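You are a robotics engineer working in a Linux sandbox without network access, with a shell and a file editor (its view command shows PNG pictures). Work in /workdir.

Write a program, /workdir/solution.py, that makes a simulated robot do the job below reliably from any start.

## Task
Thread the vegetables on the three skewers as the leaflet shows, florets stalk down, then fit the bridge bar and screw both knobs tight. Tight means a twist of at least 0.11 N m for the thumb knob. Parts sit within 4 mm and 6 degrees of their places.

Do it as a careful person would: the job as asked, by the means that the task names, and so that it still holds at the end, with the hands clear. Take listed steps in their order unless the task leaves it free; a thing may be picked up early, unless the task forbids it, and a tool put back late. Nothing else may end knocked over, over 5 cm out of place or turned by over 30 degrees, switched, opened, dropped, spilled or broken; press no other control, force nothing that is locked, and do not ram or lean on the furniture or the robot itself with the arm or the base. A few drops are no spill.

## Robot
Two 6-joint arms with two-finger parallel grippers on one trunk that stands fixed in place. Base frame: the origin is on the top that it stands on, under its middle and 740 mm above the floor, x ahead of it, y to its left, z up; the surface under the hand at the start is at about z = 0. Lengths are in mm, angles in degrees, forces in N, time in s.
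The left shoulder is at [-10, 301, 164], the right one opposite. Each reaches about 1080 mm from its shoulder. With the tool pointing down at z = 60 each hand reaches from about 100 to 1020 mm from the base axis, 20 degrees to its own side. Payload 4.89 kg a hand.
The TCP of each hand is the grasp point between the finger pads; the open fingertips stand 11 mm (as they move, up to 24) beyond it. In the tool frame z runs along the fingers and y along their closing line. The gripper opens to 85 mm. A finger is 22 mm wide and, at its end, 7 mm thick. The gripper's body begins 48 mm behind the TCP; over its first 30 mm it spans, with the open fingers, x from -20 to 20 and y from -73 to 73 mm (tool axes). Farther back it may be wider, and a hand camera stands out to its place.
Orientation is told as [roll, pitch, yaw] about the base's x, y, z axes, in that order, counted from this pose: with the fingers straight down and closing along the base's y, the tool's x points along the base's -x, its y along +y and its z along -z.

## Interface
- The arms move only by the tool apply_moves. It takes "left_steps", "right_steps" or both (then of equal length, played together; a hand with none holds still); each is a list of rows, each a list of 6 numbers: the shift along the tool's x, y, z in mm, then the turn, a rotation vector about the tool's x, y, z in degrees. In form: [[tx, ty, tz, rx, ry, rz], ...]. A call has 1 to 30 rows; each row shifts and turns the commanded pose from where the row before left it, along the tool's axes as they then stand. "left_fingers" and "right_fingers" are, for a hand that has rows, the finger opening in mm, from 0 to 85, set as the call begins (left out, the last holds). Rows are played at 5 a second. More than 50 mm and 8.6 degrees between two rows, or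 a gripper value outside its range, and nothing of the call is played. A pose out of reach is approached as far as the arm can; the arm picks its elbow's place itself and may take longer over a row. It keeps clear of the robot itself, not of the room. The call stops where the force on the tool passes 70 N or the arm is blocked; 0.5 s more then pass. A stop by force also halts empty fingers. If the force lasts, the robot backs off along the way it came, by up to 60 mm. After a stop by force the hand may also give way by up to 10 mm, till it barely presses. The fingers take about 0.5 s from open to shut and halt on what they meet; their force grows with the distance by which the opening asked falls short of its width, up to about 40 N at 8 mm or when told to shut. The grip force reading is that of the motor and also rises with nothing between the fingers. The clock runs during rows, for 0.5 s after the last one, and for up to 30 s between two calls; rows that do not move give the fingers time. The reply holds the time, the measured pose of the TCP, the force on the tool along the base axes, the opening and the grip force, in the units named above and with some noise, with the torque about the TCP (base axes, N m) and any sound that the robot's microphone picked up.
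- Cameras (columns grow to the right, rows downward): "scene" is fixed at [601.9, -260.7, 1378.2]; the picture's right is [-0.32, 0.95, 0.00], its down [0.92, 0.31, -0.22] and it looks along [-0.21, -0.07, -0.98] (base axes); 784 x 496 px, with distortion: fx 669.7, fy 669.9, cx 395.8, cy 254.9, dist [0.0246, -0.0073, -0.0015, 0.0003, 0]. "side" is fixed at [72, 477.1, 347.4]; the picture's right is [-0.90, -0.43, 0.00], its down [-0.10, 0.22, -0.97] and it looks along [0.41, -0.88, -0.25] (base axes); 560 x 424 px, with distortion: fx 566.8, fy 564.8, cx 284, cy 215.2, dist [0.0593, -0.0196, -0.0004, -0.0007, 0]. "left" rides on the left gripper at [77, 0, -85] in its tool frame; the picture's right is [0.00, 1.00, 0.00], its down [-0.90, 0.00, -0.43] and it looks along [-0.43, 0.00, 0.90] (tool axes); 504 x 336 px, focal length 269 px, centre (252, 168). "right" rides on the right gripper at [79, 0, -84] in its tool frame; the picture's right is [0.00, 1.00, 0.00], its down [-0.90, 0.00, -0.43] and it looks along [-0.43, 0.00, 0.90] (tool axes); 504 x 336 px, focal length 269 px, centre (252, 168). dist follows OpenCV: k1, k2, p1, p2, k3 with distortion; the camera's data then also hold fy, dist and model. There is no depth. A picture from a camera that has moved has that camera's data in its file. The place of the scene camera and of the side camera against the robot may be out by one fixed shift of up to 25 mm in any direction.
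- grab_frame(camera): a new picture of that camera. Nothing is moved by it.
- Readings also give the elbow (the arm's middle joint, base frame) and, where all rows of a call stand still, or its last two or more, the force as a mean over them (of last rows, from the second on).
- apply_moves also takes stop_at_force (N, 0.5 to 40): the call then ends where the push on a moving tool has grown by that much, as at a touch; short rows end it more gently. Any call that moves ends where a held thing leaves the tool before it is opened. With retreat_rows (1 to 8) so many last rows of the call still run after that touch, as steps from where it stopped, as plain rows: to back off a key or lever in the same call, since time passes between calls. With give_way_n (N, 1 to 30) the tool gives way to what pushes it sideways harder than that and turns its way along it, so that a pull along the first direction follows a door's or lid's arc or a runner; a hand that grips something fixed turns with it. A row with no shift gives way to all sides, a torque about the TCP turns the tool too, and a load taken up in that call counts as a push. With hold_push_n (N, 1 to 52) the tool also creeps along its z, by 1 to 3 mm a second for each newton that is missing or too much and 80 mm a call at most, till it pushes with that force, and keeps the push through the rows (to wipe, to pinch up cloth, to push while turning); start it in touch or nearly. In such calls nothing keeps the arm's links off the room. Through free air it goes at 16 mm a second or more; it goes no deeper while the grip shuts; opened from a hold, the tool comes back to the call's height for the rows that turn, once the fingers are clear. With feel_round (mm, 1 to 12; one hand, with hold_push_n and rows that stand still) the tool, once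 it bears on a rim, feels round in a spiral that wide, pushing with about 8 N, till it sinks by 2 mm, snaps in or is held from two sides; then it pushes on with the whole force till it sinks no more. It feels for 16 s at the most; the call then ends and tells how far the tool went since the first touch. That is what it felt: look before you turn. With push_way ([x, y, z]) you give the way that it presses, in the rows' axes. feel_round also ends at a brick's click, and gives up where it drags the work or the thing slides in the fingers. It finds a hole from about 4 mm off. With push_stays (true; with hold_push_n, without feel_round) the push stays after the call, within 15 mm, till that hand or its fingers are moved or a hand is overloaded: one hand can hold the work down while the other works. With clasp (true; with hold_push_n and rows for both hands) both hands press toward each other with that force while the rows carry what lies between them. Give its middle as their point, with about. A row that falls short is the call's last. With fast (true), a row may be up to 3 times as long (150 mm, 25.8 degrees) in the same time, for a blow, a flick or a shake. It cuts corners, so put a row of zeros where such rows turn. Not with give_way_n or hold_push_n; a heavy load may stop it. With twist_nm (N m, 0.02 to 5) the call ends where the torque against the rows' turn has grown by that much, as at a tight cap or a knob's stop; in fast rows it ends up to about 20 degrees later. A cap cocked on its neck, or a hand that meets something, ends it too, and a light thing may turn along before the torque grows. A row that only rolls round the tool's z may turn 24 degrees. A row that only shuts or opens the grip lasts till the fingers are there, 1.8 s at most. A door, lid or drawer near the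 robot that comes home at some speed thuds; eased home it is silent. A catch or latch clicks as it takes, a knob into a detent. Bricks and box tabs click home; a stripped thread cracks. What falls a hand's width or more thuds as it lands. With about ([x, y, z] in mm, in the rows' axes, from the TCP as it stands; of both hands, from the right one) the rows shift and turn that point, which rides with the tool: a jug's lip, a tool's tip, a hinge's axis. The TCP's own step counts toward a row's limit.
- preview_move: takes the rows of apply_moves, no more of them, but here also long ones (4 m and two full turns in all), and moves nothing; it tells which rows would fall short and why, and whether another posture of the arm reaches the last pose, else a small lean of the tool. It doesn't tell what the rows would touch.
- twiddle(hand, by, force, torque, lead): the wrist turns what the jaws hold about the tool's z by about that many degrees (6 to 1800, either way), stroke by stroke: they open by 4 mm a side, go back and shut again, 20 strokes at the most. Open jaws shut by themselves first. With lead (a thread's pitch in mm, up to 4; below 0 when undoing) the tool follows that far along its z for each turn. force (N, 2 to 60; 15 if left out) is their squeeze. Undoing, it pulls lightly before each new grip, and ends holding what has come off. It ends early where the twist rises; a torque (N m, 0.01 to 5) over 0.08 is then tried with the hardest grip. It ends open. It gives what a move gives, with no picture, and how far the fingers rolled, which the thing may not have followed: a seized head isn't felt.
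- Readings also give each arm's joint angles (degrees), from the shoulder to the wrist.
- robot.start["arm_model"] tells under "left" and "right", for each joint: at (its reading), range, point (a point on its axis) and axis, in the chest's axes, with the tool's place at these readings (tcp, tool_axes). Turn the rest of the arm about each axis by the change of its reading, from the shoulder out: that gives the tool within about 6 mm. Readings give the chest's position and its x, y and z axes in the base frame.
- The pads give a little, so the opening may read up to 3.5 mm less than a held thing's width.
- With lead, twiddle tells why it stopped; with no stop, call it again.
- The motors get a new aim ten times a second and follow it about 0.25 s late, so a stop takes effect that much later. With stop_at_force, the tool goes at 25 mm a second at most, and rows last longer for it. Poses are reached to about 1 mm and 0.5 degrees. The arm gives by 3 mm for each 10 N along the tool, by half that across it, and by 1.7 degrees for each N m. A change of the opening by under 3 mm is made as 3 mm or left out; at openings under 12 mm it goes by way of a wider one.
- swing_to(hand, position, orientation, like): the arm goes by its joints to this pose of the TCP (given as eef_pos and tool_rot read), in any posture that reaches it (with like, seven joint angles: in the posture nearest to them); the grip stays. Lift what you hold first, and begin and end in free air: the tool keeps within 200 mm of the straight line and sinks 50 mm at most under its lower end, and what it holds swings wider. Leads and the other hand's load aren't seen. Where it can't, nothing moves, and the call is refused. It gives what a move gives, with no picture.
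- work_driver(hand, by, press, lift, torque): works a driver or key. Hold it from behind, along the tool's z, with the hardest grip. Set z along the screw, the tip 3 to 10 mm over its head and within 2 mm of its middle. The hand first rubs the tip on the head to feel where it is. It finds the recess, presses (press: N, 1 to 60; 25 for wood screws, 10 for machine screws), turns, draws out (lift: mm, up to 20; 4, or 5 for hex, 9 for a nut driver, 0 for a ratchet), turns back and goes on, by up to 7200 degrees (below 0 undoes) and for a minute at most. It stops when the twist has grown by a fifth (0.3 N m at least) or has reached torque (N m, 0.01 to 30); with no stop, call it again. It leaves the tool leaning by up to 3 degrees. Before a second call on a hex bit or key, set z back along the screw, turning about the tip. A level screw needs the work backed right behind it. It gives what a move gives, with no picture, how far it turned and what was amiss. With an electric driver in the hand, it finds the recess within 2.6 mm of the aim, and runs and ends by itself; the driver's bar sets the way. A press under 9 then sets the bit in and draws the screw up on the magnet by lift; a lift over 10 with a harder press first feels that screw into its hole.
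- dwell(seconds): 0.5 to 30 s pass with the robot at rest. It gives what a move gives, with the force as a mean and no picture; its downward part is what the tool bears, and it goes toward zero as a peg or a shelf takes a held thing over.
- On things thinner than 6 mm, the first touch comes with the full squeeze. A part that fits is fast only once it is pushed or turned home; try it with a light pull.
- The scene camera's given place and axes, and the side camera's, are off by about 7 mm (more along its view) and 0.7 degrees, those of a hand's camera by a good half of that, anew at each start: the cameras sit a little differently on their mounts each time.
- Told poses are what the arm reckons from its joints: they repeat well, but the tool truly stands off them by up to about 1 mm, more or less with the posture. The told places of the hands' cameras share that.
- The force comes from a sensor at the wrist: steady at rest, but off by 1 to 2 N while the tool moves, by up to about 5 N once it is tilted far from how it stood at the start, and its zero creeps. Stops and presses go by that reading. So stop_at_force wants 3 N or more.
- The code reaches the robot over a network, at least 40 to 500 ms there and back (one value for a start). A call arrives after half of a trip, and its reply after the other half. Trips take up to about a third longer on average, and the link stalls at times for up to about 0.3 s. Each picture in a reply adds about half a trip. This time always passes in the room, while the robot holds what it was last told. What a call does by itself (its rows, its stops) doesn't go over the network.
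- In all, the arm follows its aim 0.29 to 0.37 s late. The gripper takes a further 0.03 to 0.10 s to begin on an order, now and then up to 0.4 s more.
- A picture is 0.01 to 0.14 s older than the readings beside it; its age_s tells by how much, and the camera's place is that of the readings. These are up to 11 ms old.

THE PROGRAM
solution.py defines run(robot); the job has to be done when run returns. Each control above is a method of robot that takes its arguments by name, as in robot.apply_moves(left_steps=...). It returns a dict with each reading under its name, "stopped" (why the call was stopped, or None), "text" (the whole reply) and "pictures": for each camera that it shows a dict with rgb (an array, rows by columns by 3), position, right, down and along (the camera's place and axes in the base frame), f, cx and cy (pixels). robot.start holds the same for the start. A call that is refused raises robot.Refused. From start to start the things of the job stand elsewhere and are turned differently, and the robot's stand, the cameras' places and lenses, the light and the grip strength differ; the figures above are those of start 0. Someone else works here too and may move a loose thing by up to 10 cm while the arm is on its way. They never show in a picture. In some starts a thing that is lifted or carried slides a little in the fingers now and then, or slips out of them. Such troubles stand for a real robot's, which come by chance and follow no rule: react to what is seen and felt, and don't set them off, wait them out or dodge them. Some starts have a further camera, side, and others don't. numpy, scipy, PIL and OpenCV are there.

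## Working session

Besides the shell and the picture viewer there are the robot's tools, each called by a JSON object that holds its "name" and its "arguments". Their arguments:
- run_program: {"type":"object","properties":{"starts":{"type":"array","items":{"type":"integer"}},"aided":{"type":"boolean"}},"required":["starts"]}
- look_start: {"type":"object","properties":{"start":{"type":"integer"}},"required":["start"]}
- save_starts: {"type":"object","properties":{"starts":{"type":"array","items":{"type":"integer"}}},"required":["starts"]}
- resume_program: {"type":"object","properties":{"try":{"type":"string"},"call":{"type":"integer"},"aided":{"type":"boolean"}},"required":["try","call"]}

Start 0 reads:
t: 0.0
left_eef_pos: [560.5, -29.2, 307.4]
left_tool_rot: [0.0, -0.1, 0.1]
left_wrist_force: [0.0, 0.0, 0.0]
left_torque: [0.0, 0.0, 0.0]
left_gripper_width: 85.1
left_grip_force: 0.2
left_joint angles: [30.4, 23.1, 0.0, 67.7, 90.9, 90.0, 30.5]
left_elbow: [199.9, 330.0, 555.0]
right_eef_pos: [163.2, -676.2, 249.8]
right_tool_rot: [-0.1, 0.1, 0.4]
right_wrist_force: [0.0, 0.0, 0.0]
right_torque: [0.0, 0.0, 0.0]
right_gripper_width: 85.1
right_grip_force: 0.1
right_joint angles: [-97.0, -36.1, 0.0, 128.4, 92.4, 90.1, -97.3]
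right_elbow: [98.1, -172.0, 507.0]
chest position: [0.1, 0.0, 164.0]
chest axes: [[1.0, 0.0004, 0.0], [-0.0004, 1.0, 0.0], [0.0, 0.0, 1.0]]
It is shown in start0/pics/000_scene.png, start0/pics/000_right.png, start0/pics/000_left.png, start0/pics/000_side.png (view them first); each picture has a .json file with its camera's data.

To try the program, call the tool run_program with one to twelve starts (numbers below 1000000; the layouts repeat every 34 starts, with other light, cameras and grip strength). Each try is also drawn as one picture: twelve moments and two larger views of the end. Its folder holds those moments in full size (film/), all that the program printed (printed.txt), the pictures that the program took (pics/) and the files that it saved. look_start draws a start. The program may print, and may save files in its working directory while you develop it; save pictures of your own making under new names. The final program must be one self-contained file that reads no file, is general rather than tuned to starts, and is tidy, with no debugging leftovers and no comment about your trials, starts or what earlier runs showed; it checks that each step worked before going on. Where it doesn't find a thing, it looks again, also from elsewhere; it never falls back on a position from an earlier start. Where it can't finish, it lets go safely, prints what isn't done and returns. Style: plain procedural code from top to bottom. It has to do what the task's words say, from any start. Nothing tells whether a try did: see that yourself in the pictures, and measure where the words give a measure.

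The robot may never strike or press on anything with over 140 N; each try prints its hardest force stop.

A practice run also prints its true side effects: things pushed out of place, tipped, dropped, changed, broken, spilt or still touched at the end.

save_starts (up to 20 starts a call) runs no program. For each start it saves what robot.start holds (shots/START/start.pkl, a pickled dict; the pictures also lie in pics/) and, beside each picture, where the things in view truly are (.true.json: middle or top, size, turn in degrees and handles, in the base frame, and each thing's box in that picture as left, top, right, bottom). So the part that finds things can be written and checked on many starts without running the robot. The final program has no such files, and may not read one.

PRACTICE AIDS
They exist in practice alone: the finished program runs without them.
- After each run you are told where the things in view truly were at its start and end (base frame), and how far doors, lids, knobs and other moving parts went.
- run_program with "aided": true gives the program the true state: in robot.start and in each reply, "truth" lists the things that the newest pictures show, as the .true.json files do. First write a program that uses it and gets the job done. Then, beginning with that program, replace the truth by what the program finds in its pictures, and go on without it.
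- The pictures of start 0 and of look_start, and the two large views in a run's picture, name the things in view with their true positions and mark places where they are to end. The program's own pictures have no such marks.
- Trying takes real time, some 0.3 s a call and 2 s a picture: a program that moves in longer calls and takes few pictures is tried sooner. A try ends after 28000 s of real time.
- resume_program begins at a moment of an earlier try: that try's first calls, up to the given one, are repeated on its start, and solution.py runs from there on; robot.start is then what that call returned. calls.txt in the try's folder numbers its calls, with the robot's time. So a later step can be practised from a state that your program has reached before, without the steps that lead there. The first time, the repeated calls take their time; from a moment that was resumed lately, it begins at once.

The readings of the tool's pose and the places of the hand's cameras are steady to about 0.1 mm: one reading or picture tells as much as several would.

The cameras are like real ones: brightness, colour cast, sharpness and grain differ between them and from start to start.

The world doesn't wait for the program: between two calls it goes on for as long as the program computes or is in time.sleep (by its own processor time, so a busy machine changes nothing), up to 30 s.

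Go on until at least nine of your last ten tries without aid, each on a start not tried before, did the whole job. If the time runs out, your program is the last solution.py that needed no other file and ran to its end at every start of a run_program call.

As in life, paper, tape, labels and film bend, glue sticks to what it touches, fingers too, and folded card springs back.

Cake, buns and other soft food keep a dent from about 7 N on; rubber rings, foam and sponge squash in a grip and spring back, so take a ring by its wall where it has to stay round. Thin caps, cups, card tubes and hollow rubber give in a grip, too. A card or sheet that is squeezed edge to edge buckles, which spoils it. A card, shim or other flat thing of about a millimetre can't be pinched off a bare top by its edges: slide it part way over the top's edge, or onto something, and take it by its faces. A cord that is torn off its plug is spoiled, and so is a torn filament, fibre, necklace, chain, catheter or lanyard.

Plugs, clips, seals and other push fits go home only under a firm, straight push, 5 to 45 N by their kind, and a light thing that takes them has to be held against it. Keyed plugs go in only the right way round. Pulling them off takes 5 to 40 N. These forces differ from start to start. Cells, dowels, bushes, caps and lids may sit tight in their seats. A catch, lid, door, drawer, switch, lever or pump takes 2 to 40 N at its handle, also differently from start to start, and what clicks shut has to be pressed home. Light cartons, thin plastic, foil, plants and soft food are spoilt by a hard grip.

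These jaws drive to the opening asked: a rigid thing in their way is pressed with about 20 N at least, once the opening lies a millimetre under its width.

```bash
cd /workdir; ls -laR . | head -50; cat start0/pics/*.json; nproc; python3 -c "import cv2, scipy, numpy; print(cv2.__version__, scipy.__version__, numpy.__version__)"
```

```text
.:
total 16
drwxr-xr-x  4 agent agent 4096 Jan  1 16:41 .
drwxr-xr-x 22 root  root  4096 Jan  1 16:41 ..
drwxr-xr-x  2 agent agent 4096 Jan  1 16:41 pics
drwxr-xr-x  3 agent agent 4096 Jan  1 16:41 start0

./pics:
total 8
drwxr-xr-x 2 agent agent 4096 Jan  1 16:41 .
drwxr-xr-x 4 agent agent 4096 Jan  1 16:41 ..

./start0:
total 12
drwxr-xr-x 3 agent agent 4096 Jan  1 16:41 .
drwxr-xr-x 4 agent agent 4096 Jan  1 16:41 ..
drwxr-xr-x 2 agent agent 4096 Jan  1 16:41 pics

./start0/pics:
total 1392
drwxr-xr-x 2 agent agent   4096 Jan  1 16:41 .
drwxr-xr-x 3 agent agent   4096 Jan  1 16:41 ..
-rw-r--r-- 1 agent agent    192 Jan  1  1970 000_left.json
-rw-r--r-- 1 agent agent 224229 Jan  1  1970 000_left.png
-rw-r--r-- 1 agent agent    192 Jan  1  1970 000_right.json
-rw-r--r-- 1 agent agent 212031 Jan  1  1970 000_right.png
-rw-r--r-- 1 agent agent    275 Jan  1  1970 000_scene.json
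-rw-r--r-- 1 agent agent 570910 Jan  1  1970 000_scene.png
-rw-r--r-- 1 agent agent    275 Jan  1  1970 000_side.json
-rw-r--r-- 1 agent agent 385794 Jan  1  1970 000_side.png
{"position": [483.8, -29.1, 392.5], "right": [-0.0009, 1.0, 0.0002], "down": [0.9017, 0.0008, 0.4324], "along": [0.4324, 0.0005, -0.9017], "f": 269.1, "cx": 252.0, "cy": 168.0, "age_s": 0.021}{"position": [85.5, -675.6, 332.6], "right": [-0.0061, 1.0, -0.0006], "down": [0.9031, 0.0059, 0.4294], "along": [0.4294, 0.002, -0.9031], "f": 269.1, "cx": 252.0, "cy": 168.0, "age_s": 0.014}{"position": [601.9, -260.7, 1378.2], "right": [-0.3216, 0.9469, 0.0], "down": [0.9235, 0.3136, -0.2208], "along": [-0.2091, -0.071, -0.9753], "f": 669.7, "cx": 395.8, "cy": 254.9, "fy": 669.9, "dist": [0.0246, -0.0073, -0.0015, 0.0003, 0], "model": "radial", "age_s": 0.082}{"position": [72.0, 477.1, 347.4], "right": [-0.9045, -0.4264, 0.0], "down": [-0.1048, 0.2223, -0.9693], "along": [0.4134, -0.8768, -0.2458], "f": 566.8, "cx": 284.0, "cy": 215.2, "fy": 564.8, "dist": [0.0593, -0.0196, -0.0004, -0.0007, 0], "model": "radial", "age_s": 0.067}2
4.12.0 1.16.1 2.3.5
```

View /workdir/start0/pics/000_scene.png

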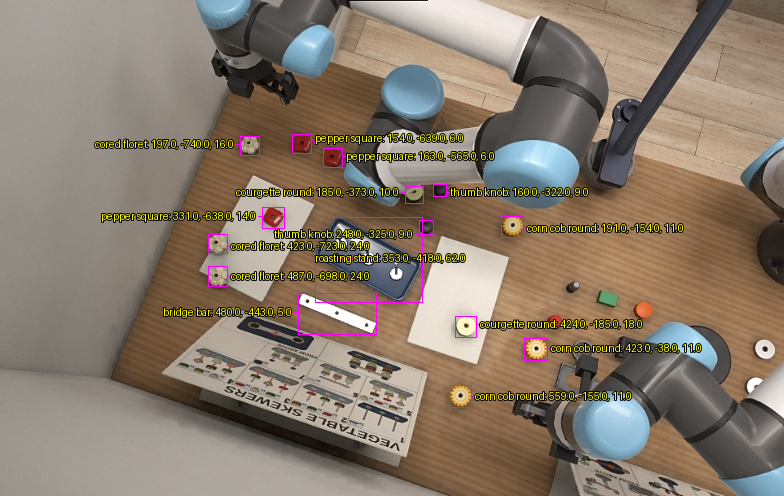

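View /workdir/start0/pics/000_left.png

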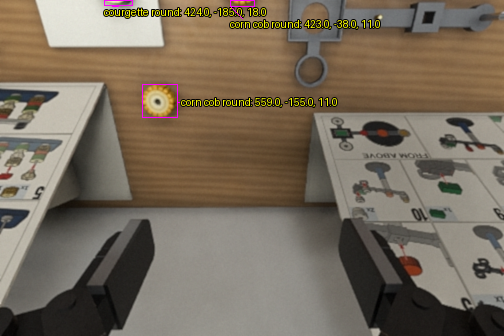

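View /workdir/start0/pics/000_right.png

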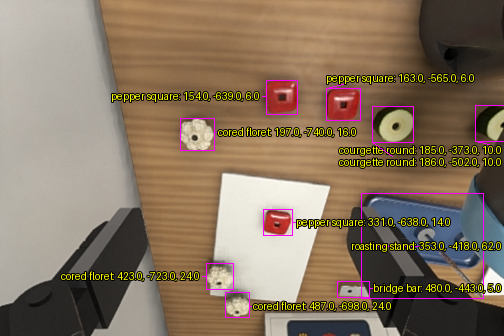

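View /workdir/start0/pics/000_side.png

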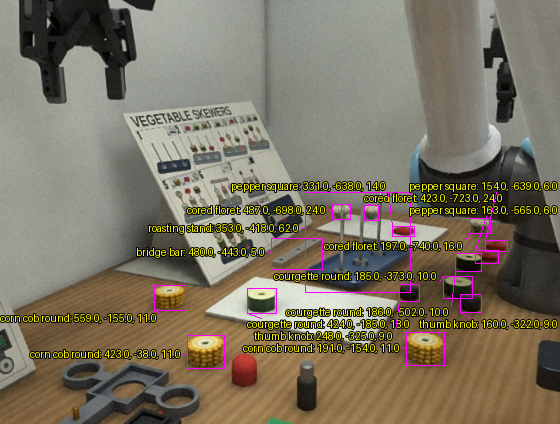

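{"name": "save_starts", "arguments": {"starts": [0,1,2,3,4,5,6,7,8,9,10,11,12,13,14,15,16,17,18,19]}}

```text
shots/0: start.pkl, pics/000_scene.true.json, pics/000_right.true.json, pics/000_left.true.json, pics/000_side.true.json
shots/1: start.pkl, pics/000_scene.true.json, pics/000_right.true.json, pics/000_left.true.json, pics/000_side.true.json
shots/2: start.pkl, pics/000_scene.true.json, pics/000_right.true.json, pics/000_left.true.json, pics/000_side.true.json
shots/3: start.pkl, pics/000_scene.true.json, pics/000_right.true.json, pics/000_left.true.json, pics/000_side.true.json
shots/4: start.pkl, pics/000_scene.true.json, pics/000_right.true.json, pics/000_left.true.json, pics/000_side.true.json
shots/5: start.pkl, pics/000_scene.true.json, pics/000_right.true.json, pics/000_left.true.json, pics/000_side.true.json
shots/6: start.pkl, pics/000_scene.true.json, pics/000_right.true.json, pics/000_left.true.json, pics/000_side.true.json
shots/7: start.pkl, pics/000_scene.true.json, pics/000_right.true.json, pics/000_left.true.json, pics/000_side.true.json
shots/8: start.pkl, pics/000_scene.true.json, pics/000_right.true.json, pics/000_left.true.json, pics/000_side.true.json
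shots/9: start.pkl, pics/000_scene.true.json, pics/000_right.true.json, pics/000_left.true.json, pics/000_side.true.json
shots/10: start.pkl, pics/000_scene.true.json, pics/000_right.true.json, pics/000_left.true.json, pics/000_side.true.json
shots/11: start.pkl, pics/000_scene.true.json, pics/000_right.true.json, pics/000_left.true.json, pics/000_side.true.json
shots/12: start.pkl, pics/000_scene.true.json, pics/000_right.true.json, pics/000_left.true.json, pics/000_side.true.json
shots/13: start.pkl, pics/000_scene.true.json, pics/000_right.true.json, pics/000_left.true.json, pics/000_side.true.json
shots/14: start.pkl, pics/000_scene.true.json, pics/000_right.true.json, pics/000_left.true.json, pics/000_side.true.json
shots/15: start.pkl, pics/000_scene.true.json, pics/000_right.true.json, pics/000_left.true.json, pics/000_side.true.json
shots/16: start.pkl, pics/000_scene.true.json, pics/000_right.true.json, pics/000_left.true.json, pics/000_side.true.json
shots/17: start.pkl, pics/000_scene.true.json, pics/000_right.true.json, pics/000_left.true.json, pics/000_side.true.json
shots/18: start.pkl, pics/000_scene.true.json, pics/000_right.true.json, pics/000_left.true.json, pics/000_side.true.json
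shots/19: start.pkl, pics/000_scene.true.json, pics/000_right.true.json, pics/000_left.true.json, pics/000_side.true.json
```

{"name": "save_starts", "arguments": {"starts": [20,21,22,23,24,25,26,27,28,29,30,31,32,33]}}

```text
shots/20: start.pkl, pics/000_scene.true.json, pics/000_right.true.json, pics/000_left.true.json, pics/000_side.true.json
shots/21: start.pkl, pics/000_scene.true.json, pics/000_right.true.json, pics/000_left.true.json, pics/000_side.true.json
shots/22: start.pkl, pics/000_scene.true.json, pics/000_right.true.json, pics/000_left.true.json, pics/000_side.true.json
shots/23: start.pkl, pics/000_scene.true.json, pics/000_right.true.json, pics/000_left.true.json, pics/000_side.true.json
shots/24: start.pkl, pics/000_scene.true.json, pics/000_right.true.json, pics/000_left.true.json, pics/000_side.true.json
shots/25: start.pkl, pics/000_scene.true.json, pics/000_right.true.json, pics/000_left.true.json, pics/000_side.true.json
shots/26: start.pkl, pics/000_scene.true.json, pics/000_right.true.json, pics/000_left.true.json, pics/000_side.true.json
shots/27: start.pkl, pics/000_scene.true.json, pics/000_right.true.json, pics/000_left.true.json, pics/000_side.true.json
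shots/28: start.pkl, pics/000_scene.true.json, pics/000_right.true.json, pics/000_left.true.json, pics/000_side.true.json
shots/29: start.pkl, pics/000_scene.true.json, pics/000_right.true.json, pics/000_left.true.json, pics/000_side.true.json
shots/30: start.pkl, pics/000_scene.true.json, pics/000_right.true.json, pics/000_left.true.json, pics/000_side.true.json
shots/31: start.pkl, pics/000_scene.true.json, pics/000_right.true.json, pics/000_left.true.json, pics/000_side.true.json
shots/32: start.pkl, pics/000_scene.true.json, pics/000_right.true.json, pics/000_left.true.json, pics/000_side.true.json
shots/33: start.pkl, pics/000_scene.true.json, pics/000_right.true.json, pics/000_left.true.json, pics/000_side.true.json
```

```bash
cd /workdir; ls shots/0 shots/0/pics; cat shots/0/pics/000_scene.true.json; python3 -c "
import pickle
s=pickle.load(open('shots/0/start.pkl','rb'))
for k,v in s.items():
    if k=='pictures':
        for c,p in v.items(): print(c,{kk:(vv if kk!='rgb' else vv.shape) for kk,vv in p.items()})
    else: print(k,v)
"
```

```text
shots/0:
pics
start.pkl

shots/0/pics:
000_left.json
000_left.png
000_left.true.json
000_right.json
000_right.png
000_right.true.json
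000_scene.json
000_scene.png
000_scene.true.json
000_side.json
000_side.png
000_side.true.json
{"time_s": 0.0, "things": [{"name": "roasting stand", "centre": [353.0, -418.0, 62.0], "size": [210.0, 100.0, 124.0], "yaw": -101.0, "tilt": 0, "foot_top_z": [0.0, 124.0], "box": [315, 217, 422, 302]}, {"name": "corn cob round", "centre": [191.0, -154.0, 11.0], "size": [43.0, 41.0, 22.0], "yaw": -45.0, "tilt": 0, "foot_top_z": [0.0, 22.0], "box": [501, 216, 523, 237]}, {"name": "pepper square", "centre": [163.0, -565.0, 6.0], "size": [36.0, 36.0, 12.0], "yaw": -178.0, "tilt": 0, "foot_top_z": [0.0, 12.0], "box": [323, 148, 342, 167]}, {"name": "courgette round", "centre": [185.0, -373.0, 10.0], "size": [40.0, 38.0, 20.0], "yaw": 91.0, "tilt": 0, "foot_top_z": [0.0, 20.0], "box": [405, 186, 423, 203]}, {"name": "cored floret", "centre": [197.0, -740.0, 16.0], "size": [41.0, 39.0, 32.0], "yaw": -20.0, "tilt": 0, "foot_top_z": [0.0, 32.0], "box": [240, 136, 259, 155]}, {"name": "courgette round", "centre": [186.0, -502.0, 10.0], "size": [40.0, 38.0, 20.0], "yaw": 117.0, "tilt": 0, "foot_top_z": [0.0, 20.0]}, {"name": "cored floret", "centre": [423.0, -723.0, 24.0], "size": [41.0, 39.0, 32.0], "yaw": -89.0, "tilt": 0, "foot_top_z": [8.0, 40.0], "box": [208, 234, 227, 253]}, {"name": "corn cob round", "centre": [559.0, -155.0, 11.0], "size": [43.0, 41.0, 22.0], "yaw": 48.0, "tilt": 0, "foot_top_z": [0.0, 22.0], "box": [449, 385, 471, 407]}, {"name": "pepper square", "centre": [154.0, -639.0, 6.0], "size": [36.0, 36.0, 12.0], "yaw": -85.0, "tilt": 0, "foot_top_z": [0.0, 12.0], "box": [292, 134, 311, 153]}, {"name": "pepper square", "centre": [331.0, -638.0, 14.0], "size": [36.0, 36.0, 12.0], "yaw": 167.0, "tilt": 0, "foot_top_z": [8.0, 20.0], "box": [262, 207, 284, 228]}, {"name": "courgette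 round", "centre": [424.0, -185.0, 18.0], "size": [40.0, 38.0, 20.0], "yaw": 10.0, "tilt": 0, "foot_top_z": [8.0, 28.0], "box": [455, 316, 476, 337]}, {"name": "cored floret", "centre": [487.0, -698.0, 24.0], "size": [41.0, 39.0, 32.0], "yaw": 1.0, "tilt": 0, "foot_top_z": [8.0, 40.0], "box": [208, 266, 227, 286]}, {"name": "corn cob round", "centre": [423.0, -38.0, 11.0], "size": [43.0, 41.0, 22.0], "yaw": 71.0, "tilt": 0, "foot_top_z": [0.0, 22.0], "box": [524, 338, 547, 360]}, {"name": "bridge bar", "centre": [480.0, -443.0, 5.0], "size": [164.0, 22.0, 10.0], "yaw": -94.0, "tilt": 0, "foot_top_z": [0.0, 10.0], "box": [298, 293, 376, 334]}, {"name": "thumb knob", "centre": [160.0, -322.0, 9.0], "size": [27.0, 27.0, 17.0], "yaw": 91.0, "tilt": 0, "foot_top_z": [0.0, 17.0], "box": [433, 184, 446, 196]}, {"name": "thumb knob", "centre": [248.0, -325.0, 9.0], "size": [27.0, 27.0, 17.0], "yaw": -152.0, "tilt": 0, "foot_top_z": [0.0, 17.0], "box": [419, 220, 433, 234]}]}stopped None
text t: 0.0
left_eef_pos: [560.5, -29.2, 307.4]
left_tool_rot: [0.0, -0.1, 0.1]
left_wrist_force: [0.0, 0.0, 0.0]
left_torque: [0.0, 0.0, 0.0]
left_gripper_width: 85.1
left_grip_force: 0.2
left_joint angles: [30.4, 23.1, 0.0, 67.7, 90.9, 90.0, 30.5]
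left_elbow: [199.9, 330.0, 555.0]
right_eef_pos: [163.2, -676.2, 249.8]
right_tool_rot: [-0.1, 0.1, 0.4]
right_wrist_force: [0.0, 0.0, 0.0]
right_torque: [0.0, 0.0, 0.0]
right_gripper_width: 85.1
right_grip_force: 0.1
right_joint angles: [-97.0, -36.1, 0.0, 128.4, 92.4, 90.1, -97.3]
right_elbow: [98.1, -172.0, 507.0]
chest position: [0.1, 0.0, 164.0]
chest axes: [[1.0, 0.0004, 0.0], [-0.0004, 1.0, 0.0], [0.0, 0.0, 1.0]]
t 0.0
left_eef_pos [560.5, -29.2, 307.4]
left_tool_rot [0.0, -0.1, 0.1]
left_wrist_force [0.0, 0.0, 0.0]
left_torque [0.0, 0.0, 0.0]
left_gripper_width 85.1
left_grip_force 0.2
left_joint angles [30.4, 23.1, 0.0, 67.7, 90.9, 90.0, 30.5]
left_elbow [199.9, 330.0, 555.0]
right_eef_pos [163.2, -676.2, 249.8]
right_tool_rot [-0.1, 0.1, 0.4]
right_wrist_force [0.0, 0.0, 0.0]
right_torque [0.0, 0.0, 0.0]
right_gripper_width 85.1
right_grip_force 0.1
right_joint angles [-97.0, -36.1, 0.0, 128.4, 92.4, 90.1, -97.3]
right_elbow [98.1, -172.0, 507.0]
chest position [0.1, 0.0, 164.0]
chest axes [[1.0, 0.0004, 0.0], [-0.0004, 1.0, 0.0], [0.0, 0.0, 1.0]]
scene {'position': array([ 601.9, -260.7, 1378.2]), 'right': array([-0.3216,  0.9469,  0.    ]), 'down': array([ 0.9235,  0.3136, -0.2208]), 'along': array([-0.2091, -0.071 , -0.9753]), 'f': 669.7, 'cx': 395.8, 'cy': 254.9, 'fy': 669.9, 'dist': array([ 0.0246, -0.0073, -0.0015,  0.0003,  0.    ]), 'model': 'radial', 'age_s': 0.082, 'rgb': (496, 784, 3)}
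right {'position': array([  85.5, -675.6,  332.6]), 'right': array([-6.1e-03,  1.0e+00, -6.0e-04]), 'down': array([0.9031, 0.0059, 0.4294]), 'along': array([ 0.4294,  0.002 , -0.9031]), 'f': 269.1, 'cx': 252.0, 'cy': 168.0, 'age_s': 0.014, 'rgb': (336, 504, 3)}
left {'position': array([483.8, -29.1, 392.5]), 'right': array([-9.e-04,  1.e+00,  2.e-04]), 'down': array([9.017e-01, 8.000e-04, 4.324e-01]), 'along': array([ 4.324e-01,  5.000e-04, -9.017e-01]), 'f': 269.1, 'cx': 252.0, 'cy': 168.0, 'age_s': 0.021, 'rgb': (336, 504, 3)}
side {'position': array([ 72. , 477.1, 347.4]), 'right': array([-0.9045, -0.4264,  0.    ]), 'down': array([-0.1048,  0.2223, -0.9693]), 'along': array([ 0.4134, -0.8768, -0.2458]), 'f': 566.8, 'cx': 284.0, 'cy': 215.2, 'fy': 564.8, 'dist': array([ 0.0593, -0.0196, -0.0004, -0.0007,  0.    ]), 'model': 'radial', 'age_s': 0.067, 'rgb': (424, 560, 3)}
arm_model {'left': {'at': [30.44, 23.11, 0.0, 67.66, 90.86, 90.02, 30.47], 'range': [[-170.0, 170.0], [-95.0, 112.0], [0.0, 0.0], [2.0, 164.0], [-66.0, 273.0], [-170.0, 170.0], [-175.0, 175.0]], 'point': [[60.0, 420.0, 0.0], [-9.9, 301.0, 0.0], [-9.9, 301.0, 0.0], [200.3, 329.5, 390.9], [538.2, 130.9, 385.6], [473.9, 21.4, 385.6], [560.2, -29.3, 285.8]], 'axis': [[0.0, 0.0, -1.0], [0.5066, 0.8622, 0.0], [0.0, 0.0, 0.0], [0.5066, 0.8622, 0.0], [-0.5066, -0.8622, 0.0], [0.8622, -0.5066, 0.0015], [-0.0014, 0.0004, 1.0]], 'slides': [False, False, False, False, False, False, False], 'tcp': [560.4, -29.4, 143.7], 'tool_axes': [[-1.0, -0.0005, -0.0014], [-0.0005, 1.0, -0.0004], [0.0014, -0.0004, -1.0]]}, 'right': {'at': [-97.0, -36.1, 0.0, 128.39, 92.39, 90.12, -97.34], 'range': [[-170.0, 170.0], [-95.0, 112.0], [0.0, 0.0], [2.0, 164.0], [-66.0, 273.0], [-170.0, 170.0], [-175.0, 175.0]], 'point': [[60.0, -420.0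, 0.0], [197.0, -436.8, 0.0], [197.0, -436.8, 0.0], [97.5, -172.3, 343.4], [49.7, -561.1, 327.7], [175.8, -576.6, 327.7], [163.4, -676.0, 227.9]], 'axis': [[0.0, 0.0, 1.0], [0.9925, -0.1219, 0.0], [0.0, 0.0, 0.0], [0.9925, -0.1219, 0.0], [-0.9925, 0.1219, 0.0], [0.1219, 0.9925, -0.0016], [-0.0023, -0.0014, -1.0]], 'slides': [False, False, False, False, False, False, False], 'tcp': [163.0, -676.2, 85.9], 'tool_axes': [[-1.0, -0.0059, 0.0023], [-0.0059, 1.0, -0.0014], [-0.0023, -0.0014, -1.0]]}}
```

```bash
cd /workdir; mkdir -p w; cat > w/mont.py <<'E'
import sys,cv2,numpy as np
def mont(ims,cols,scale=1.0,labels=None):
    ims=[cv2.resize(i,None,fx=scale,fy=scale,interpolation=cv2.INTER_CUBIC if scale>1 else cv2.INTER_AREA) for i in ims]
    h=max(i.shape[0] for i in ims);w=max(i.shape[1] for i in ims)
    rows=(len(ims)+cols-1)//cols
    o=np.zeros((rows*h,cols*w,3),np.uint8)
    for k,i in enumerate(ims):
        r,c=divmod(k,cols);o[r*h:r*h+i.shape[0],c*w:c*w+i.shape[1]]=i
        if labels: cv2.putText(o,str(labels[k]),(c*w+3,r*h+16),0,0.55,(0,255,255),2)
    return o
if __name__=='__main__':
    out,cols,scale=sys.argv[1],int(sys.argv[2]),float(sys.argv[3])
    fs=sys.argv[4:]
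    cv2.imwrite(out,mont([cv2.imread(f) for f in fs],cols,scale,[f[-28:] for f in fs]))
E
python3 - <<'E'
import cv2
i=cv2.imread('shots/0/pics/000_scene.png')
cv2.imwrite('w/a.png',cv2.resize(i[120:480,150:600],None,fx=3.4,fy=3.4,interpolation=cv2.INTER_CUBIC))
i=cv2.imread('shots/0/pics/000_side.png')
cv2.imwrite('w/b.png',cv2.resize(i[90:380,100:530],None,fx=3.4,fy=3.4,interpolation=cv2.INTER_CUBIC))
E
python3 w/mont.py w/c.png 3 0.8 shots/{1,2,3,4,5,6,7,8,9}/pics/000_scene.png
```

```text
(no output)
```

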